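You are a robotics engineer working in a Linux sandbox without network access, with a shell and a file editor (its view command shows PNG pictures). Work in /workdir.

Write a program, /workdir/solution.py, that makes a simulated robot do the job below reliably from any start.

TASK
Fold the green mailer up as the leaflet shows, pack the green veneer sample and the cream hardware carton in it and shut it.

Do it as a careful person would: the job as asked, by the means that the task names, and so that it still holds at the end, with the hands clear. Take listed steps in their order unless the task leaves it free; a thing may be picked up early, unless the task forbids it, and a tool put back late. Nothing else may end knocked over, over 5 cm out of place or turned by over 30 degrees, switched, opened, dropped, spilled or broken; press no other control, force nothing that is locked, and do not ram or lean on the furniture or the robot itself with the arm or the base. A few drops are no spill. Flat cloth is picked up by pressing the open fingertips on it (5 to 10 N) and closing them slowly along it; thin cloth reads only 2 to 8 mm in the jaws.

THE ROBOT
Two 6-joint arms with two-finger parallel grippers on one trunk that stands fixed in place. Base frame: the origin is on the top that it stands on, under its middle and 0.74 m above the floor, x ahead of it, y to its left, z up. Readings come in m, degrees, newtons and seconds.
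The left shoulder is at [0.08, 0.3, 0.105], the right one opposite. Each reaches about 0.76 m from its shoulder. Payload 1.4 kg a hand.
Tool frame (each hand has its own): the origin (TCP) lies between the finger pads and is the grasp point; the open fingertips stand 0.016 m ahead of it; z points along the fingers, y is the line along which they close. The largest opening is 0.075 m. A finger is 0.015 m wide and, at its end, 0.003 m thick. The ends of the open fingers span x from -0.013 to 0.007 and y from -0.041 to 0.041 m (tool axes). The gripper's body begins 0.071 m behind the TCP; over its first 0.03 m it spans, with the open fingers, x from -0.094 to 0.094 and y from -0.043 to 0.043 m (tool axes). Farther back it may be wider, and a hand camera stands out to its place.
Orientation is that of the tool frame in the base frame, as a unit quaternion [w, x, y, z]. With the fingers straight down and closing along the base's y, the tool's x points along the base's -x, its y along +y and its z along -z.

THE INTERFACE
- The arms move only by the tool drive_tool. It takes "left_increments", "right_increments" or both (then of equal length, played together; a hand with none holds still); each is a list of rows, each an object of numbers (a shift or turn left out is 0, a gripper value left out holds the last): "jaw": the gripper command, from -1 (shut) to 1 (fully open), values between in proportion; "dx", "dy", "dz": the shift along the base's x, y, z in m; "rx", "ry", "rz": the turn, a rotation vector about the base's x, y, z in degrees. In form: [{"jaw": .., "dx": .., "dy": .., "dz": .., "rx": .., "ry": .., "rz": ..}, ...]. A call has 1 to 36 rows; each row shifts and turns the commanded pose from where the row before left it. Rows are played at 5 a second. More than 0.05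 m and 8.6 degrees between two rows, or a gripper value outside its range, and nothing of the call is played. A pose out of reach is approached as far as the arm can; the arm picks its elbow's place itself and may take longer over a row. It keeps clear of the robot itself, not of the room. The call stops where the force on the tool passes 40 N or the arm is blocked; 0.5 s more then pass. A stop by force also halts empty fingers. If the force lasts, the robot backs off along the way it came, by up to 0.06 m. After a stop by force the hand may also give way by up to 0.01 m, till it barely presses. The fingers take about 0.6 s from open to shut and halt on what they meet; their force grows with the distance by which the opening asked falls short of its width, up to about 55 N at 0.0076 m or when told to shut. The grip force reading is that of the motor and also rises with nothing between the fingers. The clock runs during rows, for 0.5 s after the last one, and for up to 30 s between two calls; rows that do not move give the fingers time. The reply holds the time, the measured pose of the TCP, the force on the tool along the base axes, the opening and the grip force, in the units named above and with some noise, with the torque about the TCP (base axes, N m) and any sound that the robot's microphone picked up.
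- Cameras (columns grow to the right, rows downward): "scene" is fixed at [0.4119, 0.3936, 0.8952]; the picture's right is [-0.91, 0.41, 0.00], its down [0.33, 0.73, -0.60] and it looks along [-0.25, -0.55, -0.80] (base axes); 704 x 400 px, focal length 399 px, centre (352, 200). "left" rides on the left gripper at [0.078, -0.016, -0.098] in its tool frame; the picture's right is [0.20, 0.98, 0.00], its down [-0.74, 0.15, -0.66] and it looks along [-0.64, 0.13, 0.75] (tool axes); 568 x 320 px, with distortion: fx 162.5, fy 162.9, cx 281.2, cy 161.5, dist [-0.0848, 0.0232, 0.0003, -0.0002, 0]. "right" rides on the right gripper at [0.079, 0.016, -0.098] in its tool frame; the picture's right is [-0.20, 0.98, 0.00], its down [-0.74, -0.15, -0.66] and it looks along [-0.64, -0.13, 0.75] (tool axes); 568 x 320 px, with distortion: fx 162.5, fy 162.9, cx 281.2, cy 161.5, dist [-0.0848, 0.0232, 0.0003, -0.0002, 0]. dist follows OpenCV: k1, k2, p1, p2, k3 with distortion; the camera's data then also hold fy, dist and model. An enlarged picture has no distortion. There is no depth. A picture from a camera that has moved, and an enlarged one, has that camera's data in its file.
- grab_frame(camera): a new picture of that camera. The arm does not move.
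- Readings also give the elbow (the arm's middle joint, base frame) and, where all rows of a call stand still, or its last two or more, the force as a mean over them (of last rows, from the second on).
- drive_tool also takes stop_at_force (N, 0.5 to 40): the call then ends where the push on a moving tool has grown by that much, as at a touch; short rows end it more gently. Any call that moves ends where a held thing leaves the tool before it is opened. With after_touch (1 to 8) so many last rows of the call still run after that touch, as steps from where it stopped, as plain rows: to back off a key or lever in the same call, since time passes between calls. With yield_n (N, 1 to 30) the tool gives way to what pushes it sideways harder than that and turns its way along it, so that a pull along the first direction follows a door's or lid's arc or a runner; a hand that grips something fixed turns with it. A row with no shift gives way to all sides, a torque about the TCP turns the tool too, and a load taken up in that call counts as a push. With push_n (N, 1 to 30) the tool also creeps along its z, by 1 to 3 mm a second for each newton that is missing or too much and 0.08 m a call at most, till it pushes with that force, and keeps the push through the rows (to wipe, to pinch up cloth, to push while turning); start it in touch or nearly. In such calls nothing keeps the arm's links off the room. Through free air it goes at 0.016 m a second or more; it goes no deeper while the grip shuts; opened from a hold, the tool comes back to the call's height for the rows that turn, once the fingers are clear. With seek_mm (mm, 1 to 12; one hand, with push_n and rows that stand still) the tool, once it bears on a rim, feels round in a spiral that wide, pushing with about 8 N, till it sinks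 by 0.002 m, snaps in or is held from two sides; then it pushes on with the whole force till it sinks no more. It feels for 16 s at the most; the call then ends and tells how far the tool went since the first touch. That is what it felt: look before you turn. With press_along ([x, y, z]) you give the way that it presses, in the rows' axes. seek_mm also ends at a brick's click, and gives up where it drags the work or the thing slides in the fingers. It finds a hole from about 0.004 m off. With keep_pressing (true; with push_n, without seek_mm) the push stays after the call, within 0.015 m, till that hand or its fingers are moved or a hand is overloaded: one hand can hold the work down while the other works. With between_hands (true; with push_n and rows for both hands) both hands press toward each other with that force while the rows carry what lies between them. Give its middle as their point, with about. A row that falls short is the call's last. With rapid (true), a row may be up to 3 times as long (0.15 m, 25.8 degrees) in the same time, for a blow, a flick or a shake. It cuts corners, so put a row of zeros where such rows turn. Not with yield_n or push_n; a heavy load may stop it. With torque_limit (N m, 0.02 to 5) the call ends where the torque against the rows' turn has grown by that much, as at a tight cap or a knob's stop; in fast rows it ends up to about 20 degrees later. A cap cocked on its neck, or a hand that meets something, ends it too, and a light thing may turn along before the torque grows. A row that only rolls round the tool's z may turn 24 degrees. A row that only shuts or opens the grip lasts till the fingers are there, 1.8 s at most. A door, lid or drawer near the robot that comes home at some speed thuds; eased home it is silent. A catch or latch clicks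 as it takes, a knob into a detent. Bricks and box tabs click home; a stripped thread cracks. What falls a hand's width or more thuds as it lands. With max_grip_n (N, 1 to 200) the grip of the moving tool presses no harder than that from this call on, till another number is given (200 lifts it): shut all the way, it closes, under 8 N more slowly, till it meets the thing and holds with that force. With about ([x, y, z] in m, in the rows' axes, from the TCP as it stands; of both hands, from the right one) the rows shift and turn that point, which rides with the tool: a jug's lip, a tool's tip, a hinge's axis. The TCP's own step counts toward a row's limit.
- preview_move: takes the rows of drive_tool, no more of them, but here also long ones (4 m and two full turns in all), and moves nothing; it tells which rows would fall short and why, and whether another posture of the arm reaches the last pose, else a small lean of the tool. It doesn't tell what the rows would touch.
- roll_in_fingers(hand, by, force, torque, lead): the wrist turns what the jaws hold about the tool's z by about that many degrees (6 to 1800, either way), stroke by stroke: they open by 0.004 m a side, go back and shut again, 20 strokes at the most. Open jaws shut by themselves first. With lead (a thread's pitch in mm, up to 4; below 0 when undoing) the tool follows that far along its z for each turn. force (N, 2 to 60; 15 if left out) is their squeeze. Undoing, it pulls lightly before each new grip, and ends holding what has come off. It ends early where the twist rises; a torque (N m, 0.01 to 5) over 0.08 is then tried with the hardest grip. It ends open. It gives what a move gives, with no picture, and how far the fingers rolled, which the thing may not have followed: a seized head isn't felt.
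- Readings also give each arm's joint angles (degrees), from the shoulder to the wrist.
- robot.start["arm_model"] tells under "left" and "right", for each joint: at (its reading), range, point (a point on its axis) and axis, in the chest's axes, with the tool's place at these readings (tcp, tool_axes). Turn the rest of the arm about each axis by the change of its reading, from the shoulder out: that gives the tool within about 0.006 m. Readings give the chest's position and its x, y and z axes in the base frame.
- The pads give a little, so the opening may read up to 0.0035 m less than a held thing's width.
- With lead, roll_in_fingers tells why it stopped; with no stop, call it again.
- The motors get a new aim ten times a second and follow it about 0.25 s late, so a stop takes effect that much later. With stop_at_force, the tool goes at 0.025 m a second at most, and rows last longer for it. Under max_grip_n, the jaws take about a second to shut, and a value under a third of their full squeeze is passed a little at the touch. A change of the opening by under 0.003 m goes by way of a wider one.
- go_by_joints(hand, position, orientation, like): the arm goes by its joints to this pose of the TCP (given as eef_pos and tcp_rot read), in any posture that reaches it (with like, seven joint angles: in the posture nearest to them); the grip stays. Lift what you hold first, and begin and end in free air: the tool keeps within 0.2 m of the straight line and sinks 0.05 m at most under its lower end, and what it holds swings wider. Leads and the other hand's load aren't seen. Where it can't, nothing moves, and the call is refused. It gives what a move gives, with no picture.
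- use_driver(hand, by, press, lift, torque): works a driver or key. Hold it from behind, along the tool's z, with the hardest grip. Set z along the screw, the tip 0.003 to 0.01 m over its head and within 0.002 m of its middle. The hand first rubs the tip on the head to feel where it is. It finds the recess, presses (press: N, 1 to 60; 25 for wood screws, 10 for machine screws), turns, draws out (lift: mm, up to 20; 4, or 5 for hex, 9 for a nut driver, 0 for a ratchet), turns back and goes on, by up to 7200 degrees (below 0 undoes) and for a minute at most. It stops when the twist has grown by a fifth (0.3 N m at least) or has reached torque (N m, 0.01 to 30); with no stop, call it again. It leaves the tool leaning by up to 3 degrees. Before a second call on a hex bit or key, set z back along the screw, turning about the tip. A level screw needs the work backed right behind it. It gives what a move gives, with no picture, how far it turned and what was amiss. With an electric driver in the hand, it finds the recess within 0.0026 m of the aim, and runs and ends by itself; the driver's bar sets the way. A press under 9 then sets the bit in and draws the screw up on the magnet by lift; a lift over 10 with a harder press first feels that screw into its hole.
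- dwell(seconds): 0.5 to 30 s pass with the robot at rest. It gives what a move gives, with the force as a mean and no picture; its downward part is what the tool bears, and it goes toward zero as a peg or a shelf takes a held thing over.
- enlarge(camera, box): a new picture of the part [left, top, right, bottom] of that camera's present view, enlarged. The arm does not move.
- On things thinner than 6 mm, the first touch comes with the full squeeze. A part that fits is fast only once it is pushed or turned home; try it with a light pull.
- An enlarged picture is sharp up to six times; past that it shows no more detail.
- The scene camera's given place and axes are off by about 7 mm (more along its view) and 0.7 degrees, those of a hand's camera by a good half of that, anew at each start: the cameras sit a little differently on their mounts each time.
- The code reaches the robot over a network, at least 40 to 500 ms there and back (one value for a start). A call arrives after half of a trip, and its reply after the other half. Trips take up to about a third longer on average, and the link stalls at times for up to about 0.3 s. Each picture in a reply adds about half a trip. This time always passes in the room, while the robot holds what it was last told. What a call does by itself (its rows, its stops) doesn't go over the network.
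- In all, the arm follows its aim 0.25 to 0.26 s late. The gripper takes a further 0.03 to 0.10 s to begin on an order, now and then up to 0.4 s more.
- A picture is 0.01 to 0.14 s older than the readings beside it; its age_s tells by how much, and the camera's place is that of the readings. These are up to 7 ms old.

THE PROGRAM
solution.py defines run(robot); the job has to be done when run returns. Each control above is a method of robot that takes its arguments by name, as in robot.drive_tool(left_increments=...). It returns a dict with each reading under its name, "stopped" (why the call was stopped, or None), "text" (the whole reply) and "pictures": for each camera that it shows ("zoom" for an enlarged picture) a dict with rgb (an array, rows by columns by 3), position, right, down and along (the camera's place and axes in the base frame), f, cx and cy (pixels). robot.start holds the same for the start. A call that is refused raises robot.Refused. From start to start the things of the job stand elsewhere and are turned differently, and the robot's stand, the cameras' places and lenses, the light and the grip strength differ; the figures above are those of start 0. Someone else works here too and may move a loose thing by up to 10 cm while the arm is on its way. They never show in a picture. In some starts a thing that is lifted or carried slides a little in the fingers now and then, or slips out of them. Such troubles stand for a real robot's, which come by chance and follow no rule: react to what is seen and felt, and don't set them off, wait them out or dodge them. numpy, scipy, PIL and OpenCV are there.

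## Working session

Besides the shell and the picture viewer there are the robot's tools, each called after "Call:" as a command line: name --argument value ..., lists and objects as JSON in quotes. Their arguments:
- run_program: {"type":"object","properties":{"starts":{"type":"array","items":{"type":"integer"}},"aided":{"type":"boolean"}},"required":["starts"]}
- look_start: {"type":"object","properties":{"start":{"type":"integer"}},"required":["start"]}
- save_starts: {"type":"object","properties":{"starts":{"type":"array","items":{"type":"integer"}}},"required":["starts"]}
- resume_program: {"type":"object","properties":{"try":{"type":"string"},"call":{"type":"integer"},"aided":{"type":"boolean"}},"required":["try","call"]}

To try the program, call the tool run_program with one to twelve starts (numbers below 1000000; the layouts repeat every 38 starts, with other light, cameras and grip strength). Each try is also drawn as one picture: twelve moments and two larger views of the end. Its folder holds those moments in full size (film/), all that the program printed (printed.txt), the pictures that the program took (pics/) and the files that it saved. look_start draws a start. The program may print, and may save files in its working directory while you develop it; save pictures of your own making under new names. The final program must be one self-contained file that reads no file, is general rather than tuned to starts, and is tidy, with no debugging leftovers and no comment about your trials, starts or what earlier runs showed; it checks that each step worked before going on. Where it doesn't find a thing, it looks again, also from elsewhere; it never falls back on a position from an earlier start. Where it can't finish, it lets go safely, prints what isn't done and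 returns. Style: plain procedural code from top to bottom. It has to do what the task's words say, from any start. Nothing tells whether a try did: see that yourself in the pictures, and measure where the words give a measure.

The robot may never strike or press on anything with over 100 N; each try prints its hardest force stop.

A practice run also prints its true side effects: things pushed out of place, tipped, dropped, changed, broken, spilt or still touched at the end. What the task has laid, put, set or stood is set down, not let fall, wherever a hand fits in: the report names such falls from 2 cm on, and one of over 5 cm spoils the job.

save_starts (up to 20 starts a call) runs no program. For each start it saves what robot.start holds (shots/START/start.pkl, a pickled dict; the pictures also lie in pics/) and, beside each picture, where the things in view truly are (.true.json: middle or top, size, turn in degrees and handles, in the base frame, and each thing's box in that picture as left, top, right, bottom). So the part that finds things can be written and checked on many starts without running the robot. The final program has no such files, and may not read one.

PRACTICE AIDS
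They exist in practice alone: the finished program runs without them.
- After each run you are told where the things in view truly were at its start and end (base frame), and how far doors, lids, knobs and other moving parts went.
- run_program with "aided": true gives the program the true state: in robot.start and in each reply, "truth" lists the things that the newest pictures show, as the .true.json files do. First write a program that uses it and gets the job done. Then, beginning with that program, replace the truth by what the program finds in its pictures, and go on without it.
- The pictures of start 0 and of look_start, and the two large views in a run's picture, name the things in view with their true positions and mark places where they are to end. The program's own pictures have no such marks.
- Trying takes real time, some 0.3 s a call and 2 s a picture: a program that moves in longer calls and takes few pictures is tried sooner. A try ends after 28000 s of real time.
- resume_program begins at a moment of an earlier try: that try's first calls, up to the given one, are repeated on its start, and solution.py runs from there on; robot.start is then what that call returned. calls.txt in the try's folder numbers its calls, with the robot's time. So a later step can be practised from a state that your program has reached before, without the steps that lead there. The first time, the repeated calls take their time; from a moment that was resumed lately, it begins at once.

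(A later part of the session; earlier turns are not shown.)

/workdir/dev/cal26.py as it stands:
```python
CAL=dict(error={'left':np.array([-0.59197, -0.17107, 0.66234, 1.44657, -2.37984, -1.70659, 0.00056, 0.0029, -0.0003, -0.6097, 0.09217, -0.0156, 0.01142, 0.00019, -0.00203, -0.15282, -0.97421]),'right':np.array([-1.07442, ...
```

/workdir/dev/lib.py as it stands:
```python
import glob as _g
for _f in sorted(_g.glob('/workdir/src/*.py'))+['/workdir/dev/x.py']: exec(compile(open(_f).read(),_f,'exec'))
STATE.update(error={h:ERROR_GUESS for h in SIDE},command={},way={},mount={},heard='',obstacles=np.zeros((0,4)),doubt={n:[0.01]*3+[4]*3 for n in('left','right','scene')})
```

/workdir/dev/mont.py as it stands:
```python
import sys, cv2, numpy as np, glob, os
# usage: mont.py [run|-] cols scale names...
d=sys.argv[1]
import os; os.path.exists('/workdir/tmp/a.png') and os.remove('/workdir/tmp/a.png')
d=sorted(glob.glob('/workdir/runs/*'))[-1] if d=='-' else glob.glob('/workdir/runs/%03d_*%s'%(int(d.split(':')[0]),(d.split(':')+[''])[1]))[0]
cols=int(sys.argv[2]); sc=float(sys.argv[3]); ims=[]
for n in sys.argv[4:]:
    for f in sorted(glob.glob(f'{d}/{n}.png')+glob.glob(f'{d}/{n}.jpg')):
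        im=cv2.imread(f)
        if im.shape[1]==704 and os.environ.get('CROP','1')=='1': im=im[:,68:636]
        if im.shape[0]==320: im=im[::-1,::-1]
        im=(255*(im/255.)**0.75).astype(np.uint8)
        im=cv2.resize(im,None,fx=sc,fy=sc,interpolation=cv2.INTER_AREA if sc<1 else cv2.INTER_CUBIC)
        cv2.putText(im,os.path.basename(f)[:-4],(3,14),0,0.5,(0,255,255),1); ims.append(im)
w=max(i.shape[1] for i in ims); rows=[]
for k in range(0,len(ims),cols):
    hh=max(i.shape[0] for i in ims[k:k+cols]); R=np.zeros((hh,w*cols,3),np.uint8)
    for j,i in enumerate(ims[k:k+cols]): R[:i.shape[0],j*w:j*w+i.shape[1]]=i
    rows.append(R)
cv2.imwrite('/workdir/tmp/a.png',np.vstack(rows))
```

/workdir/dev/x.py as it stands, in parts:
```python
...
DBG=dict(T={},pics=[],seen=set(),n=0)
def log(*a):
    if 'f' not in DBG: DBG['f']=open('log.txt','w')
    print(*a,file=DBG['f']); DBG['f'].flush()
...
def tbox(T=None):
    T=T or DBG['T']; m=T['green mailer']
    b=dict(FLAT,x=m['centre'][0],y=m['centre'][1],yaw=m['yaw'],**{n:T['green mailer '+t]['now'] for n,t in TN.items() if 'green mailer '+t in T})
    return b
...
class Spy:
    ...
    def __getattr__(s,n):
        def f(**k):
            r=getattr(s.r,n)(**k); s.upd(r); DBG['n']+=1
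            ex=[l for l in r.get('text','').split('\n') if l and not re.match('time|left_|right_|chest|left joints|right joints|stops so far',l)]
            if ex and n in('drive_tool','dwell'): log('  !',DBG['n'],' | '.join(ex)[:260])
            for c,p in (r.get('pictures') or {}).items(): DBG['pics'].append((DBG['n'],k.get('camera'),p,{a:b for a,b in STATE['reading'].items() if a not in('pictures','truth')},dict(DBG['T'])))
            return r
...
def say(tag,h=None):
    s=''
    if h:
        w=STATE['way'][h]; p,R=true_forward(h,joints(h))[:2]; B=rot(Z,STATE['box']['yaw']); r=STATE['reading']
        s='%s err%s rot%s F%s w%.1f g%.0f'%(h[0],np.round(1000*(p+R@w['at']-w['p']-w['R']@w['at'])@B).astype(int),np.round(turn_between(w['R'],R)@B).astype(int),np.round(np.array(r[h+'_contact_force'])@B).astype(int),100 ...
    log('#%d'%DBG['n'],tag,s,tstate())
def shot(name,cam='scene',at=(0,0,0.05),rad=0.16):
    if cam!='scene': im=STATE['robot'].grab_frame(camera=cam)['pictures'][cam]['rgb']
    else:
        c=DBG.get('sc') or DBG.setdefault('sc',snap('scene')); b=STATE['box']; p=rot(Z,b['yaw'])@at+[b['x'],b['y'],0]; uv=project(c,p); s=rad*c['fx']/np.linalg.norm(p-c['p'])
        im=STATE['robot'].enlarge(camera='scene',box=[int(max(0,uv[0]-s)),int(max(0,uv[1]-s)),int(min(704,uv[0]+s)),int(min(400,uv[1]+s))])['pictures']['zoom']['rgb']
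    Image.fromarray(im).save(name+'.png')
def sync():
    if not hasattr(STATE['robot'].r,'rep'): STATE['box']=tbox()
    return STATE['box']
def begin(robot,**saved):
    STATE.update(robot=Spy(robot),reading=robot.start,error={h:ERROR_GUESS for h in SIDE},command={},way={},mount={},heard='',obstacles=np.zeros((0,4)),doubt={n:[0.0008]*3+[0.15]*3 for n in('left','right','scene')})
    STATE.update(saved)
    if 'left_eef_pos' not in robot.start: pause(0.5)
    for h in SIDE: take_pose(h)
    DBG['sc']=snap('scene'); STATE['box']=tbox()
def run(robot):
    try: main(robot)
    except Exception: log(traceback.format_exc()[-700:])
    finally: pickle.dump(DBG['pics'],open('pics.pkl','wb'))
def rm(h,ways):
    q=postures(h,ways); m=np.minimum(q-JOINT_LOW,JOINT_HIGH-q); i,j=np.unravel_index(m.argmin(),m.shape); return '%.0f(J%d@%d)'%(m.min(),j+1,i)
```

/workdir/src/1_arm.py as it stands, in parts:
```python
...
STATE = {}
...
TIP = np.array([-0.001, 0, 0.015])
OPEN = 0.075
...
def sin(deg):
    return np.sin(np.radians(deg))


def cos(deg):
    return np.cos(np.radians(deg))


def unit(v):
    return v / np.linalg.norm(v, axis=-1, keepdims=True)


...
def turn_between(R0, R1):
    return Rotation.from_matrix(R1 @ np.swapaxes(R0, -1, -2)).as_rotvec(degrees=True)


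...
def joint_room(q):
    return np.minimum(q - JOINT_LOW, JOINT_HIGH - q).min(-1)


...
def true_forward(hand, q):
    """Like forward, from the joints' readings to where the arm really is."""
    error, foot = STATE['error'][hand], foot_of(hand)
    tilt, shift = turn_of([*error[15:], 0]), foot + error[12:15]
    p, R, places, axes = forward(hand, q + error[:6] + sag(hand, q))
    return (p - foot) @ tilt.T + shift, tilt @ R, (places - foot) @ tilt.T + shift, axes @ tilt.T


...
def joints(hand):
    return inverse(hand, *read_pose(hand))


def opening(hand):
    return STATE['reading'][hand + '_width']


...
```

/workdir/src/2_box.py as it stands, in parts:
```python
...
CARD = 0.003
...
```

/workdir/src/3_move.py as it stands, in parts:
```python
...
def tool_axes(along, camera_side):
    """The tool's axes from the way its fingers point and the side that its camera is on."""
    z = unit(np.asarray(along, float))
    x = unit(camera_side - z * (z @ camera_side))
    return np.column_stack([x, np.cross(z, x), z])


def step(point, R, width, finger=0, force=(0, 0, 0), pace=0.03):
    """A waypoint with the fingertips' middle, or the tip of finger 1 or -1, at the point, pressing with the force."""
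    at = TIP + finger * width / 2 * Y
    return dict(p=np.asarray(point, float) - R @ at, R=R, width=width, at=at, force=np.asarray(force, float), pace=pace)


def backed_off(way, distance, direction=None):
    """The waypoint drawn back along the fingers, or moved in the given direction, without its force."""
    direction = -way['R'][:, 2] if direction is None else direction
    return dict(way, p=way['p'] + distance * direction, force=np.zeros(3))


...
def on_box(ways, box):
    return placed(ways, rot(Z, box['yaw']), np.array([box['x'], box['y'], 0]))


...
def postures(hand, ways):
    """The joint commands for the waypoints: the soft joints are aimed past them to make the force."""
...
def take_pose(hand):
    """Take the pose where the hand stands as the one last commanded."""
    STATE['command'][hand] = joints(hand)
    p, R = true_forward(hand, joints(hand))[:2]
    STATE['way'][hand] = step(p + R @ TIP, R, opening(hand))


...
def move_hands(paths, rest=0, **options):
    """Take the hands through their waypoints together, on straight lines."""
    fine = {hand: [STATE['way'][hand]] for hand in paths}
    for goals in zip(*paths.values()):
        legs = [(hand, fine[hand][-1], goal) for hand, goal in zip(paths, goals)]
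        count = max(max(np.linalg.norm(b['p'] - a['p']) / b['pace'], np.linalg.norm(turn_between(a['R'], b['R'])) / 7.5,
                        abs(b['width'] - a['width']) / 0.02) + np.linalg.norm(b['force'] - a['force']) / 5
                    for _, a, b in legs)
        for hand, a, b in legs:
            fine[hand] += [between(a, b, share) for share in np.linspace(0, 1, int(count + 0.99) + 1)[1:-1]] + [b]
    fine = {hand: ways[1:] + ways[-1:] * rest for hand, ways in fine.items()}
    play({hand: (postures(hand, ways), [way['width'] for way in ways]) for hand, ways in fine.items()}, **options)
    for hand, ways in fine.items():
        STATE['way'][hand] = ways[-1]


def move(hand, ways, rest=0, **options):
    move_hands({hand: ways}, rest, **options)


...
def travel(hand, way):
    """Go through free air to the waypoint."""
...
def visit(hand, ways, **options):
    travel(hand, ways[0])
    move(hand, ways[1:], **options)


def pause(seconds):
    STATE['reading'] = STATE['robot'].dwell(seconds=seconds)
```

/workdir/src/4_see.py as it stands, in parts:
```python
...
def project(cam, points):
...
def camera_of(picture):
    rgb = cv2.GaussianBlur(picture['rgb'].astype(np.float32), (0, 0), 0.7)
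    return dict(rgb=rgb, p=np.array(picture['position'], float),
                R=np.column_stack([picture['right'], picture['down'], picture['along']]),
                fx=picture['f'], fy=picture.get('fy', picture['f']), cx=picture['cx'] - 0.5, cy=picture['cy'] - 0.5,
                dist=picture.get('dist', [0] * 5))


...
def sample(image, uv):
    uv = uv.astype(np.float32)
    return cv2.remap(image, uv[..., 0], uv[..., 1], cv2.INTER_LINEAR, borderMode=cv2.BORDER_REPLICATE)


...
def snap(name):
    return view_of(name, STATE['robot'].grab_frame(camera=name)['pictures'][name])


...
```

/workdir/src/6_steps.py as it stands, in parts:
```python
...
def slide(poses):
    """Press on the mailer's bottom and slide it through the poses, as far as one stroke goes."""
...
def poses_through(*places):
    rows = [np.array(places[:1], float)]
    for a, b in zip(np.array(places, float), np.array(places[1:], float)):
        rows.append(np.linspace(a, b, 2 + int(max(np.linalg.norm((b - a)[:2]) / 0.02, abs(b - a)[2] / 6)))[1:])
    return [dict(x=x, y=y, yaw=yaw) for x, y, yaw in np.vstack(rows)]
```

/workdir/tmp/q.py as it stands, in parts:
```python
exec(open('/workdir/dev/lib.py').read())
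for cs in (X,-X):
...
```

View /workdir/tmp/a.png

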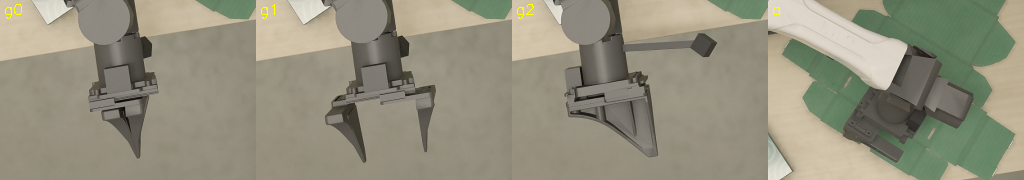

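```bash
cd /workdir && cat dev/e10.py; ./lg 16; ./lg 17 | head -30; ls runs/020_start26/film; sed -n 12,16p runs/020_start26/calls.txt | cut -c1-200;  python3 dev/mont.py - 3 1.0 'g?'
```

```text
def run(robot):
    init(robot); G['B0']=box()
    best=None
    for h in SIDE:
      for xs in (1,-1):
        for u in (-0.035,0.035):
            Rt=lambda t:frame(D(0,-S(t),-C(t)),D(xs,0,0))
            m=min(ik(h,W(u,-0.087,0.016),Rt(t))[1] for t in (-8,0,30,60))
            if best is None or m>best[0]: best=(m,h,xs,u)
    m,h,xs,u=best; log(best)
    o='left' if h=='right' else 'right'
    go(o,[0.25,0.45*SIDE[o],0.15],frame([0.3,0.3*SIDE[o],-1],[-1,-SIDE[o],0]))
    grab('scene','s')
    Rt=lambda t:frame(D(0,-S(t),-C(t)),D(xs,0,0))   # t>0: body leans toward the lid
    sg=np.sign(Rt(0)[:,1]@D(0,1,0))
    f1=lambda w:TIP+[0,sg*w/2000,0]; f2=lambda w:TIP-[0,sg*w/2000,0]
    for n,amax in enumerate((45,60,60)):
        G['B0']=box(); a0=ang('F'); e=-0.0565-0.0608*C(a0)
        go(h,W(u,e-0.007,0.02+0.06*S(a0)),Rt(-8),jaw=1,tp=f2(75),max_grip_n=20)
        if n==0:
            go(h,W(u,e-0.007,0.0),F=-8*Z,v=0.005,tag='down')
            go(h,W(u,e+0.002,0.0),F=-8*Z+D(0,5,0),v=0.003,tag='edge'); hzoom(h,'a0',f2(75),20)
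            path=[]
            for i in range(1,7):
                t=-8+2*i; w=75-3.5*i
                path.append((W(u,e+0.002,max(0,0.003+0.062*S(t))),Rt(t),-min(24,8+4*i)*Z,J(w)))
            for t in range(10,amax+1,7): path.append((W(u,-0.052-0.062*C(t),0.004+0.062*S(t)),Rt(t),-24*Z,J(54)))
            go(h,path=path,tag='rock'); hzoom(h,'a1',f2(62),20)
        else:
            go(h,W(u,-0.050,0.02+0.06*S(a0)),Rt(0),tp=f1(75))
            go(h,W(u,-0.050,0.003),F=-8*Z,v=0.008,tag='down')
            w=60.8*C(a0)+6.5
            go(h,W(u,-0.050,0.003),F=-20*Z,tp=f1(w),jaw=J(w-6),hold=3,max_grip_n=14,tag='grip'); hzoom(h,f'b{n}a',f2(w),30)
            go(h,W(u,-0.050,0.006),Rt(amax),F=-20*Z,tag='tilt'); hzoom(h,f'b{n}b',f2(w),30); zoom(W(u,-0.07,0.03),0.09,f'b{n}c')
        w=G['r'][h+'_width']*1000
        go(h,W(u,-0.052,0.005),Rt(amax*0.3),tp=f1(w),F=-5*Z,tag='back')
        go(h,W(u,-0.050,0.012),tp=f1(75),jaw=1,hold=2,tag='open')
    done()
== 016_start26
(np.float64(20.81867769040109), 'right', -1, -0.035)
down r 7 cmd [-35 -124 0] at [-34.9 -123.3 1.7] F [0.3 0.8 10.6] m29 w75.0 g0 M246,-18,2 49 t0 
edge r 8 cmd [-35 -115 0] at [-34.5 -120.2 1.8] F [-1. -7.6 6.9] m32 w75.0 g0 M246,-18,2 49 t0 
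rock r 13 cmd [-35 -96 48] at [-31.4 -98.4 56.4] F [-0.3 -4.5 31.5] m34 w57.6 g17 M243,-15,2 49 t0 F=45 lo=1
back r 16 cmd [-35 -52 5] at [-33.5 -57.5 8.2] F [1. -2.7 6.4] m34 w55.8 g6 M243,-14,2 49 t0 F=16 lo=0
open r 17 cmd [-35 -50 12] at [-37. -51.8 9.3] F [0.2 -0.1 -0.2] m31 w74.6 g0 M242,-14,2 49 t0 F=15 lo=0
down r 22 cmd [-35 -50 3] at [-35.3 -53. 3.6] F [1.5 -1.9 10.9] m28 w74.6 g0 M242,-14,2 49 t0 F=15 lo=0
grip r 23 cmd [-35 -50 3] at [-35.2 -53.5 2.9] F [1.3 -2.1 21.7] m37 w64.9 g13 M243,-14,2 49 t0 F=15 lo=0
tilt r 27 cmd [-35 -50 6] at [-30.7 -48.1 10.7] F [1.6 1.1 22.5] m22 w58.1 g0 M241,-12,2 48 t0 F=68 lo=0
back r 30 cmd [-35 -52 5] at [-34.2 -58.6 8.8] F [0.4 -0. 7.9] m24 w59.5 g3 M241,-12,2 48 t0 F=25 lo=0
open r 32 cmd [-35 -50 12] at [-36.8 -51.1 9.2] F [0.2 0.2 -0.6] m30 w74.5 g0 M239,-11,2 48 t0 F=25
down r 36 cmd [-35 -50 3] at [-34.1 -52.4 3.6] F [1.7 -2.1 10.7] m26 w74.5 g0 M239,-11,2 48 t0 F=25
grip r 38 cmd [-35 -50 3] at [-33.8 -51.9 3.1] F [0.5 -1.1 19.9] m37 w56.8 g2 M240,-11,2 48 t0 F=32 lbe=0 lo=0 ro=0
tilt r 41 cmd [-35 -50 6] at [-28.3 -47. 10.7] F [1.3 -0.7 22.1] m21 w54.1 g0 M239,-11,2 48 t0 F=85 lbe=0 lo=0
back r 44 cmd [-35 -52 5] at [-32.2 -59.7 9.5] F [3. -0.9 6.2] m23 w55.3 g2 M239,-11,2 48 t0 F=43 lbe=0 lo=0
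open r 46 cmd [-35 -50 12] at [-36.3 -51.7 9.9] F [-0.2 0.3 -0.2] m29 w75.0 g0 M237,-9,2 48 t0 F=43 lbe=0
== 017_start26
down r 8 cmd [-35 -124 0] at [-34. -122.3 2.2] F [1.7 0.5 10.8] m30 w75.0 g0 M246,-18,2 49 t0 
edge r 9 cmd [-35 -115 0] at [-33.4 -118.7 2.1] F [1.1 -5.7 9.3] m32 w75.0 g0 M246,-18,2 49 t0 
rock r 12 cmd [-35 -90 53] at [-35.5 -124.6 12.6] F [-0.4 0.3 0.7] m34 w71.2 g0 M239,-11,2 49 t0 F=0 lo=0 ro=0  stopped in row 12 (right hand): the force on the tool passed its limit at 40 N (the readings are from after the stop); the commanded pose is now the measured one
back r 14 cmd [-35 -52 4] at [-35.4 -57.7 3.8] F [-1.8 -1.8 12.1] m34 w58.3 g0 M239,-11,2 49 t0 
w40 r 15 cmd [-35 -52 4] at [-34.8 -61.9 4.2] F [-0.2 -1.3 13.8] m36 w49.6 g2 M239,-11,2 49 t0 
w25 r 17 cmd [-35 -52 4] at [-33.6 -61.5 4.7] F [-0.9 -2.1 14.1] m36 w26.5 g1 M240,-12,2 49 t0 
w12 r 18 cmd [-35 -52 4] at [-32.6 -63. 5.] F [0.5 -3.4 14.9] m36 w12.2 g0 M241,-12,2 49 t0 
w0 r 19 cmd [-35 -52 4] at [-32. -65.2 5.2] F [0.2 -4.2 13.9] m36 w0.0 g46 M241,-13,2 49 t0 
t30 r 22 cmd [-35 -52 10] at [-30.3 -59.1 11.7] F [-0.7 -2.6 4.1] m30 w0.0 g47 M238,-10,2 49 t0 
t60 r 23 cmd [-35 -50 7] at [-27.5 -53.9 15.3] F [-0.9 -2.1 7.9] m13 w0.0 g45 M238,-10,2 49 t0 
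t68 r 24 cmd [-35 -49 6] at [-26.3 -48.2 17.] F [-0.3 -2.7 3.2] m4 w0.0 g46 M238,-8,2 49 t0 the right forearm leant on something, up to 12 N 
back r 28 cmd [-35 -57 12] at [-32.1 -53. 8.] F [-0.3 0.2 0.1] m11 w0.0 g46 M237,-8,2 49 t0 the right forearm leant on something, up to 11 N 
open r 29 cmd [-35 -57 12] at [-32.8 -53.1 7.6] F [0.2 0.1 -0.3] m32 w38.1 g0 M237,-8,2 49 t0 
 wait 3 33.0 M237,-8,2 49 t0 
up r 34 cmd [-35 -57 90] at [-32.1 -55.1 83.9] F [-1. 0.3 -0.8] m15 w38.1 g0 M237,-8,2 49 t0 
None r 38 cmd [-325 -300 150] at [-322.6 -294.9 146.4] F [-0.6 -0.7 -0.6] m16 w38.1 g0 M237,-8,2 49 t0 
over l 42 cmd [0 -57 90] at [3.5 -57.6 92.6] F [-0.7 -1.4 0.3] m9 w38.1 g0 M237,-8,2 49 t0 
in l 43 cmd [0 -57 20] at [1.3 -58. 23.6] F [0.6 -0.3 -0.8] m15 w38.1 g0 M237,-8,2 49 t0 
grip l 45 cmd [0 -57 20] at [1.5 -57.8 23.4] F [0.1 0.3 0.4] m17 w0.0 g46 M237,-8,2 49 t0 
lift l 46 cmd [0 -57 40] at [0.8 -56.3 37.7] F [0.1 -0.1 -0.4] m17 w0.0 g46 M237,-8,2 49 t0 
lift l 47 cmd [0 -57 60] at [1.3 -56.5 57.6] F [0.2 0.2 -0.3] m16 w0.0 g46 M237,-8,2 49 t0 
lift l 49 cmd [0 -57 90] at [1.3 -54.8 88.1] F [0.4 0.4 -0.7] m9 w0.0 g46 M237,-8,2 49 t0 
down l 51 cmd [0 -57 22] at [0.4 -57.2 26.5] F [0. -0.3 0.7] m15 w0.0 g46 M237,-8,2 49 t0 
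carried l 58 cmd [0 -56 22] at [-0.5 -55.1 22.9] F [-0.5 0.6 0.8] m18 w0.0 g46 M237,-8,2 49 t0 
open l 60 cmd [0 -56 22] at [-0.4 -55.8 22.8] F [0.6 0.1 0.1] m29 w38.1 g0 M237,-8,2 49 t0 
up l 61 cmd [0 -56 90] at [-0.6 -55.7 88.1] F [-0.5 -0.4 -0.6] m14 w38.1 g0 M237,-8,2 49 t0 
None l 66 cmd [-450 30 150] at [-449.5 29.2 150.9] F [0.2 0.8 -0.9] m14 w38.1 g0 M237,-8,2 49 t0 
None r 69 cmd [106 122 90] at [-154.5 -111.4 119.9] F [-0.6 -1. 0.5] m-62 w75.0 g0 M237,-8,2 49 t0 right hand out of reach, approached as far as the arm can: row 10 (row 10: joint 6 at its end (1 is at the shoulder); short by 0.009 m and 1.0 degrees) 
None r 70 cmd [106 122 15] at [-154. -110.6 119.3] F [-0.7 -0.1 0.1] m-36 w75.0 g0 M237,-8,2 49 t0 right hand out of reach, approached as far as the arm can: row 1 (row 1: joint 6 at its end (1 is at the shoulder); short by 0.027 m and 0.0 degrees) 
00_0s.png
01_0s.png
02_0s.png
03_6s.png
04_13s.png
05_13s.png
06_20s.png
07_20s.png
08_26s.png
09_34s.png
10_34s.png
11_38s.png
12 20.0 s drive_tool
13 23.5 s drive_tool
14 26.1 s drive_tool
15 29.2 s drive_tool
16 30.3 s drive_tool
```

View /workdir/tmp/a.png

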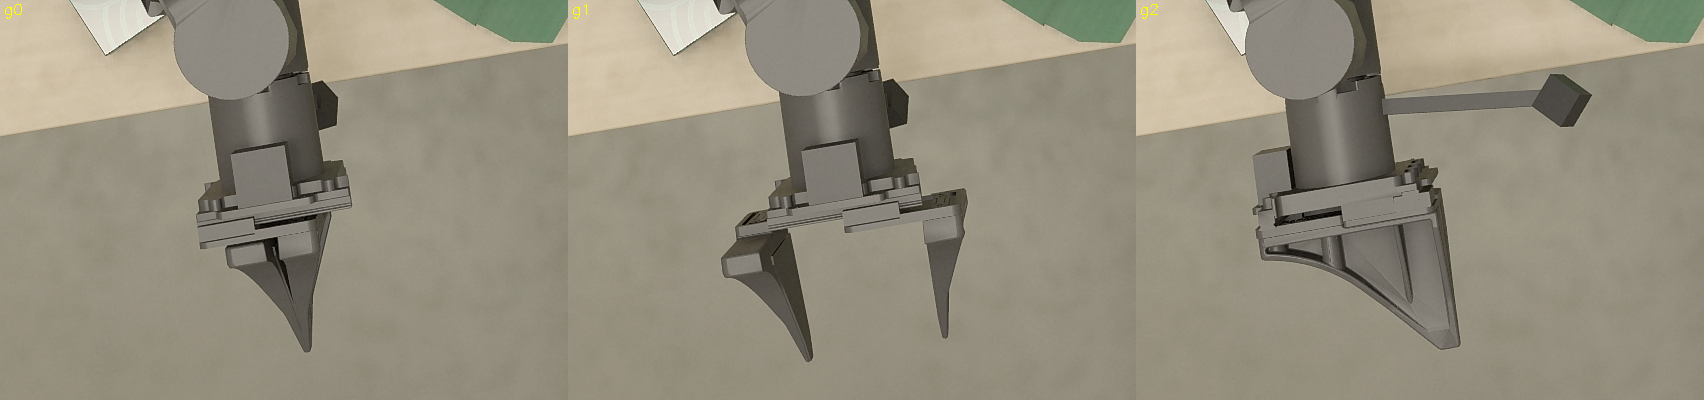

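```bash
cd /workdir && cat > tmp/prof.py <<'EOF'
exec(open('/workdir/dev/lib.py').read()); exec(open('/workdir/dev/cal26.py').read()); STATE.update(CAL)
P=pickle.load(open('runs/020_start26/pics.pkl','rb'))
out=[]
for k,(n,c,p,r,T) in enumerate(P[1:4]):
    STATE['reading']=r; cam=camera_of(p); c0=camera_of(P[0][2]); 
    cam['R']=CAL['scene'][1]@np.linalg.inv(c0['R'])@cam['R']; cam['p']=CAL['scene'][0]
    tp,R=true_forward('right',joints('right'))[:2]
    a,b=np.meshgrid(np.arange(-110,110 if k==2 else 70,1/3) if k==2 else np.arange(-70,70,1/3),np.arange(-170,25,1/3))
    pts=np.stack([a,0*a,b] if k==2 else [0*a-0,a,b],-1)/1000
    im=sample(cam['rgb'],project(cam,tp+pts@R.T)).astype(np.uint8).copy()
    for v in range(-160,21,20): y=int((v+170)*3); cv2.line(im,(0,y),(999,y),(255,255,0),1); cv2.putText(im,str(v),(0,y),0,.4,(255,0,0))
    for v in range(-100,101,20): x=int((v-a[0,0])*3); cv2.line(im,(x,0),(x,999),(255,255,0),1); cv2.putText(im,str(v),(x,10),0,.4,(255,0,0))
    out.append(im)
Image.fromarray(np.hstack(out)).save('tmp/a.png')
EOF
python3 tmp/prof.py
```

```text
(no output)
```

View /workdir/tmp/a.png

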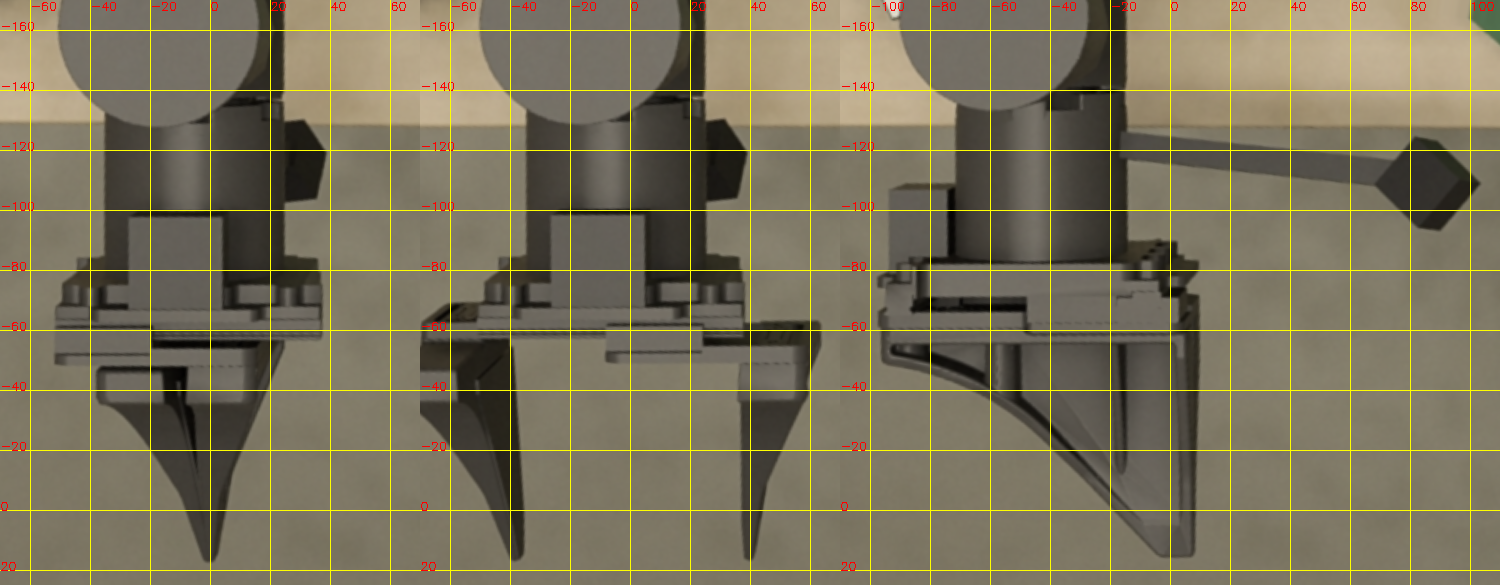

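```bash
cd /workdir
cat > src/5_folds.py <<'EOF'
# ---------------------------------------------------------------- the hands' paths, in the mailer's axes

def tipped(out, camera_side, angle):
    return tool_axes(out * sin(angle) - Z * cos(angle), camera_side)


def pinch_lift_path(hinge, out, reach, camera_side, top):
    """One finger presses beside the hinge, the other nips the flap's edge, and the hand tips over and back."""
    def axes(angle):
        return tipped(out, camera_side, angle)
    outer, wide = np.sign(axes(0)[:, 1] @ out), min(OPEN, reach + 0.014)
    beside = hinge + out * (reach + 0.005)
    heel = beside - wide * out + CARD * Z
    ways = [step(beside + 0.06 * Z, axes(-6), wide, outer),
            step(beside + 0.008 * Z, axes(-6), wide, outer, pace=0.02),
            step(beside, axes(-6), wide, outer, -4 * Z, pace=0.004),
            step((beside + heel) / 2, axes(-3.5), wide, 0, -16 * Z)]
    for share in (0.25, 0.5, 0.75, 1, 1):
        width = wide - share * 0.005
        way = step(heel + out * width / 2 * (1 - 0.6 * share) - 0.001 * Z, axes(share - 3.5), width, -0.6 * share * outer, -18 * Z)
        ways.append(dict(way, width=wide - 0.016 * share))
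    for angle, press in [(a, 18) for a in np.r_[0, np.linspace(4, top, int(top / 7.4) + 1)]] + [(top, 6), (12, 5)]:
        way = step(heel + 0.003 * sin(angle) * Z, axes(angle), wide - 0.005 - 0.003 * sin(angle), -outer, -press * Z)
        ways.append(dict(way, width=wide - 0.022))
    return ways + [step(heel + 0.004 * Z, axes(5), OPEN, -outer), step(heel + 0.07 * Z, axes(0), OPEN, -outer)]


EOF
cat > dev/x1.py <<'EOF'
def main(robot):
    begin(robot,**CAL); park('left'); h='right'
    for n in range(3):
        box=sync(); H=np.array([-0.03,-0.0565,0]); ways=pinch_lift_path(H,-Y,0.0608*cos(box['front']),-X,55)
        visit(h,on_box(ways[:-4],box),max_grip_n=22); say('top',h)
        move(h,on_box(ways[-4:],box)); snap(h); say('off')
    box=sync(); ax=lambda t:tool_axes(-Y*sin(t)-Z*cos(t),-X); f=np.sign(ax(0)[:,1]@Y); heel=H+[0,0.004,0.003]
    move(h,on_box([step(heel+0.05*Z,ax(0),0.06,f),step(heel+0.008*Z,ax(0),0.06,f),step(heel,ax(0),0.06,f,-12*Z,pace=0.005)],box),max_grip_n=22); say('heel',h)
    for w in (0.04,0.02,0.003):
        move(h,on_box([step(heel,ax(0),w,f,-12*Z,pace=0.003)],box)); say(w,h)
    for t in (30,58):
        move(h,on_box([step(H+0.0015*Z-0.009*ax(t)[:,2],ax(t),0,0,-4*Z)],box),max_grip_n=200); say(t,h)
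    shot('b')
    move(h,on_box([step(H+0.0015*Z-0.011*ax(-6)[:,2],ax(-6),w) for w in (0,0.04)],box),rest=2); say('open',h)
    move(h,[backed_off(STATE['way'][h],0.08)]); park(h); shot('c'); say('parked'); box=sync()
    P=poses_through((box['x'],box['y'],box['yaw']),(0.3,0,box['yaw']-10),(0.3,0,-60),(0.21,0,-90)); h,n=slide(P); log(h,n,len(P)); park(h); shot('e',rad=0.3); box=sync(); say(''); h='left'
    for n in range(3):
        box=sync(); ways=pinch_lift_path(np.array([-0.110,0.0565,0]),Y,0.058*cos(box['back']),X,50)
        visit(h,on_box(ways[:-4],box),max_grip_n=22); shot(f'f{n}',h); say('top',h)
        move(h,on_box(ways[-4:-2]+[dict(ways[-2],width=ways[0]['width']),dict(ways[-1],width=ways[0]['width'])],box)); shot(f'g{n}'); say('off')
        if tbox()['back']>14: break
EOF
cat >> dev/x.py <<'EOF'
PARK=np.array([-10,-20,103,70,90,0.])
def qway(h,q,w=OPEN):
    p,R=true_forward(h,np.array(q,float))[:2]; return step(p+R@TIP,R,w)
def park(h): travel(h,qway(h,PARK))
EOF
./mk dev/cal26.py dev/x1.py && python3 dev/mock.py 26 && cut -c1-150 tmp/mock/log.txt | tail -3
```

```text
mock: sim 62 s, 23 calls, cpu 0.9 s
    raise Trouble('the %s arm cannot reach a pose' % hand)
Trouble: the left arm cannot reach a pose
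```

```bash
cd /workdir && cat > tmp/q.py <<'EOF'
exec(open('/workdir/dev/lib.py').read())
for cs in (X,-X):
  for u in (-.11,.11):
        ways=pinch_lift_path(np.array([u,0.0565,0]),Y,0.058,cs,50)
        print(cs,u,[rm('left',on_box(ways,dict(x=x,y=y,yaw=w))) for x,y,w in ((.246,-.018,49),(.21,0,-90),(.25,0,-90))])
EOF
python3 tmp/q.py; python3 - <<'EOF'
s=open('/workdir/dev/x.py').read()
print('hasattr' in s)
EOF
cut -c1-120 tmp/mock/log.txt | head -18 | tail -5
```

```text
[1. 0. 0.] -0.11 ['-39(J4@17)', '-21(J6@17)', '-10(J6@17)']
[1. 0. 0.] 0.11 ['-17(J4@17)', '-42(J6@17)', '-34(J6@17)']
[-1. -0. -0.] -0.11 ['-28(J4@17)', '16(J4@0)', '13(J4@0)']
[-1. -0. -0.] 0.11 ['-17(J4@17)', '-24(J3@0)', '-33(J3@0)']
True
#25 parked  M246,-18,49 
left 27 27
#30   M246,-18,49 
ile "/workdir/solution.py", line 776, in main
    visit(h,on_box(ways[:-4],box),max_grip_n=22); shot(f'f{n}',h); say('top',h)
```

```bash
cd /workdir && sed -i "s/np.array(\[-0.110,0.0565,0\]),Y,0.058\*cos(box\['back'\]),X,50/np.array([-0.106,0.0565,0]),Y,0.0555*cos(box['back']),-X,50/" dev/x1.py && ./mk dev/cal26.py dev/x1.py && python3 dev/mock.py 26 && cut -c1-150 tmp/mock/log.txt | tail -1
```

```text
mock: sim 95 s, 32 calls, cpu 1.5 s
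#45 off  M246,-18,49 
```

Call:
run_program --starts '[26]' --aided true

```text
start 26: the program ran to its end; ended at 9 s after 4 calls; force stops 1, the hardest at 40 N; side effects: none; picture: runs/021_start26/film.png
truly, at the start (base frame, m): green mailer middle [0.246, -0.018, 0.002], turned 49.0 degrees; green veneer sample middle [0.312, -0.277, 0.008], turned -155.0 degrees; green mailer inside top [0.243, -0.016, 0.003], turned 49.0 degrees; cream hardware carton middle [0.254, 0.339, 0.009], turned 5.0 degrees; green mailer right inner wall middle [0.373, 0.131, 0.002], turned to 0.0 degrees (shut 90.0, open 0.0); green mailer right wall top middle [0.352, 0.105, 0.002], turned to 0.0 degrees (shut 90.0, open 0.0); green mailer left front ear middle [0.233, -0.165, 0.002], turned to -0.0 degrees (shut 90.0, open 0.0); green mailer right back ear middle [0.259, 0.128, 0.002], turned to 0.0 degrees (shut 90.0, open 0.0); green mailer right outer wall middle [0.33, 0.08, 0.002], turned to -0.0 degrees (shut 90.0, open 0.0); green mailer front wall middle [0.312, -0.075, 0.002], turned to 0.0 degrees (shut 90.0, open 0.0); green mailer right lid wing middle [0.186, 0.177, 0.002], turned to 0.0 degrees (shut 90.0, open 0.0); green mailer right front ear middle [0.389, 0.017, 0.002], turned to -0.0 degrees (shut 90.0, open 0.0); green mailer left outer wall middle [0.162, -0.116, 0.002], turned to -0.0 degrees (shut 90.0, open 0.0); green mailer left wall top middle [0.14, -0.142, 0.002], turned to 0.0 degrees (shut 90.0, open 0.0); green mailer left inner wall middle [0.118, -0.167, 0.002], turned to 0.0 degrees (shut 90.0, open 0.0); green mailer back wall middle [0.18, 0.038, 0.002], turned to -0.0 degrees (shut 90.0, open 0.0)
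truly, at the end (base frame, m): green mailer middle [0.246, -0.019, 0.002], turned 49.0 degrees; green veneer sample middle [0.312, -0.277, 0.008], turned -155.0 degrees; green mailer inside top [0.243, -0.016, 0.003], turned 49.0 degrees; cream hardware carton middle [0.254, 0.339, 0.009], turned 5.0 degrees; green mailer front wall middle [0.312, -0.075, 0.007], turned to 11.4 degrees (shut 90.0, open 0.0); green mailer left front ear middle [0.233, -0.165, 0.007], turned to 0.0 degrees (shut 90.0, open 0.0); green mailer left outer wall middle [0.163, -0.117, 0.002], turned to 0.3 degrees (shut 90.0, open 0.0); green mailer left wall top middle [0.141, -0.142, 0.002], turned to -0.0 degrees (shut 90.0, open 0.0); green mailer right front ear middle [0.389, 0.017, 0.007], turned to 0.0 degrees (shut 90.0, open 0.0); green mailer back wall middle [0.18, 0.038, 0.002], turned to 0.0 degrees (shut 90.0, open 0.0); green mailer left inner wall middle [0.119, -0.168, 0.002], turned to -0.0 degrees (shut 90.0, open 0.0); green mailer right outer wall middle [0.33, 0.079, 0.002], turned to 0.3 degrees (shut 90.0, open 0.0); green mailer left back ear middle [0.103, -0.054, 0.002], turned to 0.1 degrees (shut 90.0, open 0.0); green mailer right wall top middle [0.352, 0.105, 0.002], turned to -0.0 degrees (shut 90.0, open 0.0); green mailer right back ear middle [0.259, 0.128, 0.002], turned to 0.0 degrees (shut 90.0, open 0.0); green mailer right inner wall middle [0.374, 0.13, 0.002], turned to -0.0 degrees (shut 90.0, open 0.0)
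truly, parts that move: green mailer right inner wall turns from 90 (shut) to 0 (open) degrees: 0 at the start, 0 to 0 on the way, -0 at the end; green mailer right wall top turns from 90 (shut) to 0 (open) degrees: 0 at the start, 0 to 0 on the way, -0 at the end; green mailer left front ear turns from 90 (shut) to 0 (open) degrees: -0 at the start, -0 to -0 on the way, 0 at the end; green mailer right back ear turns from 90 (shut) to 0 (open) degrees: 0 at the start, 0 to 0 on the way, 0 at the end; green mailer right outer wall turns from 90 (shut) to 0 (open) degrees: -0 at the start, -0 to 0.3 on the way, 0.3 at the end; green mailer front wall turns from 90 (shut) to 0 (open) degrees: 0 at the start, 0 to 11.4 on the way, 11.4 at the end; green mailer right lid wing turns from 90 (shut) to 0 (open) degrees: 0 at the start, 0 to 0 on the way, 0 at the end; green mailer right front ear turns from 90 (shut) to 0 (open) degrees: -0 at the start, -0 to -0 on the way, 0 at the end
```

```bash
cd /workdir && ./lg; python3 dev/mont.py - 3 0.7 b c e 'f?' 'g?'
```

```text
== 021_start26
 ! 4 stopped in row 22 (right hand): the force on the tool passed its limit at 40 N (the readings are from after the stop); the commanded pose is now the measured one

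 move_hands({hand: ways}, rest, **options)
 ~~~~~~~~~~^^^^^^^^^^^^^^^^^^^^^^^^^^^^^^^
 File "solution.py", line 351, in move_hands
 play({hand: (postures(hand, ways), [way['width'] for way in ways]) for hand, ways in fine.items()}, **options)
 ~~~~^^^^^^^^^^^^^^^^^^^^^^^^^^^^^^^^^^^^^^^^^^^^^^^^^^^^^^^^^^^^^^^^^^^^^^^^^^^^^^^^^^^^^^^^^^^^^^^^^^^^^^^^^^
 File "solution.py", line 335, in play
 raise Trouble('a move was cut short (%s)' % (reply['stopped'] or 'out of reach'))
<run_path>.Trouble: a move was cut short (stopped in row 22 (right hand): the force on the tool passed its limit at 40 N (the readings are from after the stop); the commanded pose is now the measured one)
Traceback (most recent call last):
  File "/workdir/dev/mont.py", line 15, in <module>
    w=max(i.shape[1] for i in ims); rows=[]
ValueError: max() iterable argument is empty
```

View /workdir/tmp/a.png

```text
The path /workdir/tmp/a.png does not exist. Please provide a valid path.
```

```bash
cd /workdir && python3 - <<'EOF'
import re
s=open('src/3_move.py').read()
s=s.replace("""        count = max(max(np.linalg.norm(b['p'] - a['p']) / b['pace'], np.linalg.norm(turn_between(a['R'], b['R'])) / 7.5,
                        abs(b['width'] - a['width']) / 0.02) + np.linalg.norm(b['force'] - a['force']) / 5
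                    for _, a, b in legs)""","""        count = max(max(np.linalg.norm(b['p'] - a['p']), np.linalg.norm(turn_between(a['R'], b['R'])) / 250,
                        abs(b['width'] - a['width'])) / b['pace'] + np.linalg.norm(b['force'] - a['force']) / 5
                    for _, a, b in legs)""")
s=s.replace('''def pause(seconds):''','''def let_go(hand):
    """Open the fingers a little and draw them back."""
    take_pose(hand)
    way = dict(STATE['way'][hand], width=min(OPEN, opening(hand) + 0.02))
    for distance in (0.07, 0.04, 0.02, 0):
        away = backed_off(way, distance, unit(Z - 2 * way['R'][:, 2]))
        if joint_room(postures(hand, [away])[0]) > 0:
            return move(hand, [way, way, away])


def pause(seconds):''')
open('src/3_move.py','w').write(s)
s=open('src/5_folds.py').read()
s=s.replace("-outer, -press * Z)","-outer, -press * Z, 0.016)")
open('src/5_folds.py','w').write(s)
s=open('dev/x.py').read()
s+='''import contextlib
@contextlib.contextmanager
def tr(*hs):
    try: yield
    except Trouble as e:
        log('TROUBLE',str(e)[:40],'line',traceback.extract_tb(e.__traceback__)[1].line[:60])
        for h in hs: let_go(h)
'''
s=s.replace("log('  !',DBG['n'],' | '.join(ex)[:260])","log('  !',DBG['n'],re.sub(r'\\(the readings are.*one','',' | '.join(ex))[:200])").replace("log(traceback.format_exc()[-700:])","log('\\n'.join(l[:140] for l in traceback.format_exc().split('\\n') if not re.match(r'\\s*[~^]',l))[-600:])")
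open('dev/x.py','w').write(s)
EOF
cat > dev/x1.py <<'EOF'
def main(robot):
    begin(robot,**CAL); park('left'); h='right'
    for n in range(5):
      snap(h); say('off'); box=sync()
      if box['front']>38: break
      with tr(h):
        H=np.array([-0.03,-0.0565,0]); ways=pinch_lift_path(H,-Y,0.0608*cos(box['front']),-X,55)
        visit(h,on_box(ways[:-4],box),max_grip_n=22); say('top',h)
        move(h,on_box(ways[-4:],box))
    with tr(h):
      box=sync(); ax=lambda t:tool_axes(-Y*sin(t)-Z*cos(t),-X); f=np.sign(ax(0)[:,1]@Y); heel=H+[0,0.004,0.003]
      move(h,on_box([step(heel+0.05*Z,ax(0),0.06,f),step(heel+0.008*Z,ax(0),0.06,f),step(heel,ax(0),0.06,f,-12*Z,pace=0.005)],box),max_grip_n=22); say('heel',h)
      for w in (0.04,0.02,0.003):
        move(h,on_box([step(heel,ax(0),w,f,-12*Z,pace=0.005)],box)); say(w,h)
      for t in (30,58):
        move(h,on_box([step(H+0.0015*Z-0.009*ax(t)[:,2],ax(t),0,0,-4*Z,0.02)],box),max_grip_n=200); say(t,h)
      shot('b')
      move(h,on_box([step(H+0.0015*Z-0.011*ax(-6)[:,2],ax(-6),w,pace=0.02) for w in (0,0.04)],box),rest=2); say('open',h)
      move(h,[backed_off(STATE['way'][h],0.08)])
    park(h); shot('c'); say('parked'); box=sync()
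    P=poses_through((box['x'],box['y'],box['yaw']),(0.3,0,box['yaw']-10),(0.3,0,-60),(0.21,0,-90)); h,n=slide(P); log(h,n,len(P)); park(h); shot('e',rad=0.3); box=sync(); say(''); h='left'
    for n in range(3):
      with tr(h):
        box=sync(); ways=pinch_lift_path(np.array([-0.106,0.0565,0]),Y,0.0555*cos(box['back']),-X,50)
        visit(h,on_box(ways[:-4],box),max_grip_n=22); shot(f'f{n}',h); say('top',h)
        move(h,on_box(ways[-4:-2]+[dict(ways[-2],width=ways[0]['width']),dict(ways[-1],width=ways[0]['width'])],box)); shot(f'g{n}'); say('off')
      if tbox()['back']>14: break
EOF
./mk dev/cal26.py dev/x1.py && python3 dev/mock.py 26 && grep -c . tmp/mock/log.txt; grep -E 'TROUBLE|Error|Trouble' tmp/mock/log.txt
cat > mo <<'EOF'
#!/bin/bash
# build + mock: ./mo START files...
s=$1; shift; cd /workdir; ./mk "$@" && python3 dev/mock.py $s; grep -E -B3 'Error|Trouble|Refused' tmp/mock/log.txt | cut -c1-160; grep -E 'TROUBLE|^@' tmp/mock/log.txt | cut -c1-200; true
EOF
chmod +x mo
```

```text
mock: sim 129 s, 38 calls, cpu 1.5 s
26
```

Call:
run_program --starts '[26]' --aided true

```text
start 26: the program ran to its end; ended at 142 s after 53 calls; force stops 0; side effects: none; picture: runs/022_start26/film.png
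truly, at the start (base frame, m): green mailer middle [0.246, -0.018, 0.002], turned 49.0 degrees; green veneer sample middle [0.312, -0.277, 0.008], turned -155.0 degrees; green mailer inside top [0.243, -0.016, 0.003], turned 49.0 degrees; cream hardware carton middle [0.254, 0.339, 0.009], turned 5.0 degrees; green mailer right inner wall middle [0.373, 0.131, 0.002], turned to 0.0 degrees (shut 90.0, open 0.0); green mailer right wall top middle [0.352, 0.105, 0.002], turned to 0.0 degrees (shut 90.0, open 0.0); green mailer left front ear middle [0.233, -0.165, 0.002], turned to -0.0 degrees (shut 90.0, open 0.0); green mailer right back ear middle [0.259, 0.128, 0.002], turned to 0.0 degrees (shut 90.0, open 0.0); green mailer right outer wall middle [0.33, 0.08, 0.002], turned to -0.0 degrees (shut 90.0, open 0.0); green mailer front wall middle [0.312, -0.075, 0.002], turned to 0.0 degrees (shut 90.0, open 0.0); green mailer right lid wing middle [0.186, 0.177, 0.002], turned to 0.0 degrees (shut 90.0, open 0.0); green mailer right front ear middle [0.389, 0.017, 0.002], turned to -0.0 degrees (shut 90.0, open 0.0); green mailer left outer wall middle [0.162, -0.116, 0.002], turned to -0.0 degrees (shut 90.0, open 0.0); green mailer left wall top middle [0.14, -0.142, 0.002], turned to 0.0 degrees (shut 90.0, open 0.0); green mailer left inner wall middle [0.118, -0.167, 0.002], turned to 0.0 degrees (shut 90.0, open 0.0); green mailer back wall middle [0.18, 0.038, 0.002], turned to -0.0 degrees (shut 90.0, open 0.0)
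truly, at the end (base frame, m): green mailer middle [0.218, -0.052, 0.004], turned 36.0 degrees; green veneer sample middle [0.312, -0.277, 0.008], turned -155.0 degrees; green mailer inside top [0.215, -0.049, 0.006], turned 36.0 degrees; cream hardware carton middle [0.254, 0.339, 0.009], turned 5.0 degrees; green mailer right back ear middle [0.263, 0.088, 0.002], turned to -0.0 degrees (shut 90.0, open 0.0); green mailer right wall top middle [0.348, 0.045, 0.005], turned to -0.0 degrees (shut 90.0, open 0.0); green mailer right outer wall middle [0.321, 0.025, 0.005], turned to 0.1 degrees (shut 90.0, open 0.0); green mailer right inner wall middle [0.375, 0.064, 0.005], turned to -0.0 degrees (shut 90.0, open 0.0); green mailer right lid wing middle [0.203, 0.152, 0.002], turned to 0.1 degrees (shut 90.0, open 0.0); green mailer right front ear middle [0.354, -0.035, 0.034], turned to -0.4 degrees (shut 90.0, open 0.0); green mailer back wall middle [0.166, 0.018, 0.002], turned to 2.9 degrees (shut 90.0, open 0.0); green mailer lid middle [0.115, 0.086, 0.002], turned to 0.1 degrees (shut 90.0, open 0.0); green mailer front wall middle [0.258, -0.107, 0.035], turned to 64.2 degrees (shut 90.0, open 0.0); green mailer tuck flap middle [0.066, 0.152, 0.002], turned to 0.0 degrees (shut 90.0, open 0.0); green mailer left front ear middle [0.162, -0.178, 0.034], turned to -0.5 degrees (shut 90.0, open 0.0); green mailer left back ear middle [0.07, -0.055, 0.002], turned to 0.1 degrees (shut 90.0, open 0.0)
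truly, parts that move: green mailer right inner wall turns from 90 (shut) to 0 (open) degrees: 0 at the start, 0 to 0 on the way, -0 at the end; green mailer right wall top turns from 90 (shut) to 0 (open) degrees: 0 at the start, -0.1 to 0 on the way, -0 at the end; green mailer left front ear turns from 90 (shut) to 0 (open) degrees: -0 at the start, -0.6 to -0 on the way, -0.5 at the end; green mailer right back ear turns from 90 (shut) to 0 (open) degrees: 0 at the start, -0.1 to 0.2 on the way, -0 at the end; green mailer right outer wall turns from 90 (shut) to 0 (open) degrees: -0 at the start, -0 to 1.1 on the way, 0.1 at the end; green mailer front wall turns from 90 (shut) to 0 (open) degrees: 0 at the start, 0 to 121.4 on the way, 64.2 at the end; green mailer right lid wing turns from 90 (shut) to 0 (open) degrees: 0 at the start, 0 to 0.1 on the way, 0.1 at the end; green mailer right front ear turns from 90 (shut) to 0 (open) degrees: -0 at the start, -0.4 to -0 on the way, -0.4 at the end
```

```bash
cd /workdir && ./lg; python3 dev/mont.py - 3 0.7 b c e 'f?' 'g?'
```

```text
== 022_start26
#3 off M246,-18,49 
#5 top r err[1 4 -9] rot[2 -1 -1] F[0 -2 17] w51.7 g0 M247,-19,50 F=4
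#7 off M245,-18,50 
#9 top r err[1 1 -9] rot[1 0 -1] F[0 -3 17] w51.9 g0 M246,-18,50 
#11 off M244,-16,50 
#13 top r err[0 -1 -6] rot[1 0 -1] F[-1 -3 18] w55.6 g17 M245,-18,50 F=62
#15 off M244,-17,50 F=22
#17 top r err[1 1 -8] rot[2 -1 -1] F[-1 -3 16] w51.9 g0 M247,-19,50 F=83
#19 off M245,-17,50 F=41
#21 top r err[1 1 -9] rot[2 -1 -1] F[1 -2 16] w51.9 g0 M248,-20,50 F=85
#23 heel r err[1 -3 1] rot[-1 0 0] F[-1 0 14] w60.0 g0 M245,-17,50 F=40
#24 0.04 r err[1 -4 1] rot[0 0 0] F[-2 -1 14] w39.4 g1 M247,-18,50 F=49
#25 0.02 r err[2 -5 1] rot[0 -1 0] F[1 -1 14] w22.4 g2 M247,-19,50 F=68
#26 0.003 r err[1 -5 1] rot[0 -1 1] F[-2 0 15] w3.6 g9 M248,-19,50 F=87
#27 30 r err[0 2 3] rot[3 0 0] F[3 -2 8] w2.2 g60 M242,-16,49 tilt4 F=110 B=4
#28 58 r err[0 7 34] rot[4 0 0] F[2 2 24] w2.6 g60 M239,-13,49 tilt19 F=121 B=19
#30 open r err[-1 -1 0] rot[0 0 0] F[-1 0 0] w39.9 g0 M244,-18,49 tilt4 F=66 B=4
#33 parked M244,-18,49 tilt4 
left 27 27
#38 M223,-50,36 tilt2 B=2
#41 top l err[3 -3 -9] rot[-2 -1 0] F[1 5 13] w46.1 g0 M224,-50,36 tilt2 
#43 off M220,-51,36 tilt2 
#46 top l err[3 -2 -9] rot[-2 -1 0] F[0 6 14] w46.7 g0 M222,-51,36 tilt3 
#48 off M219,-52,36 tilt3 
#51 top l err[4 -4 -9] rot[-2 -1 0] F[0 4 14] w46.7 g0 M220,-52,36 tilt3 
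#53 off M218,-52,36 tilt3 
```

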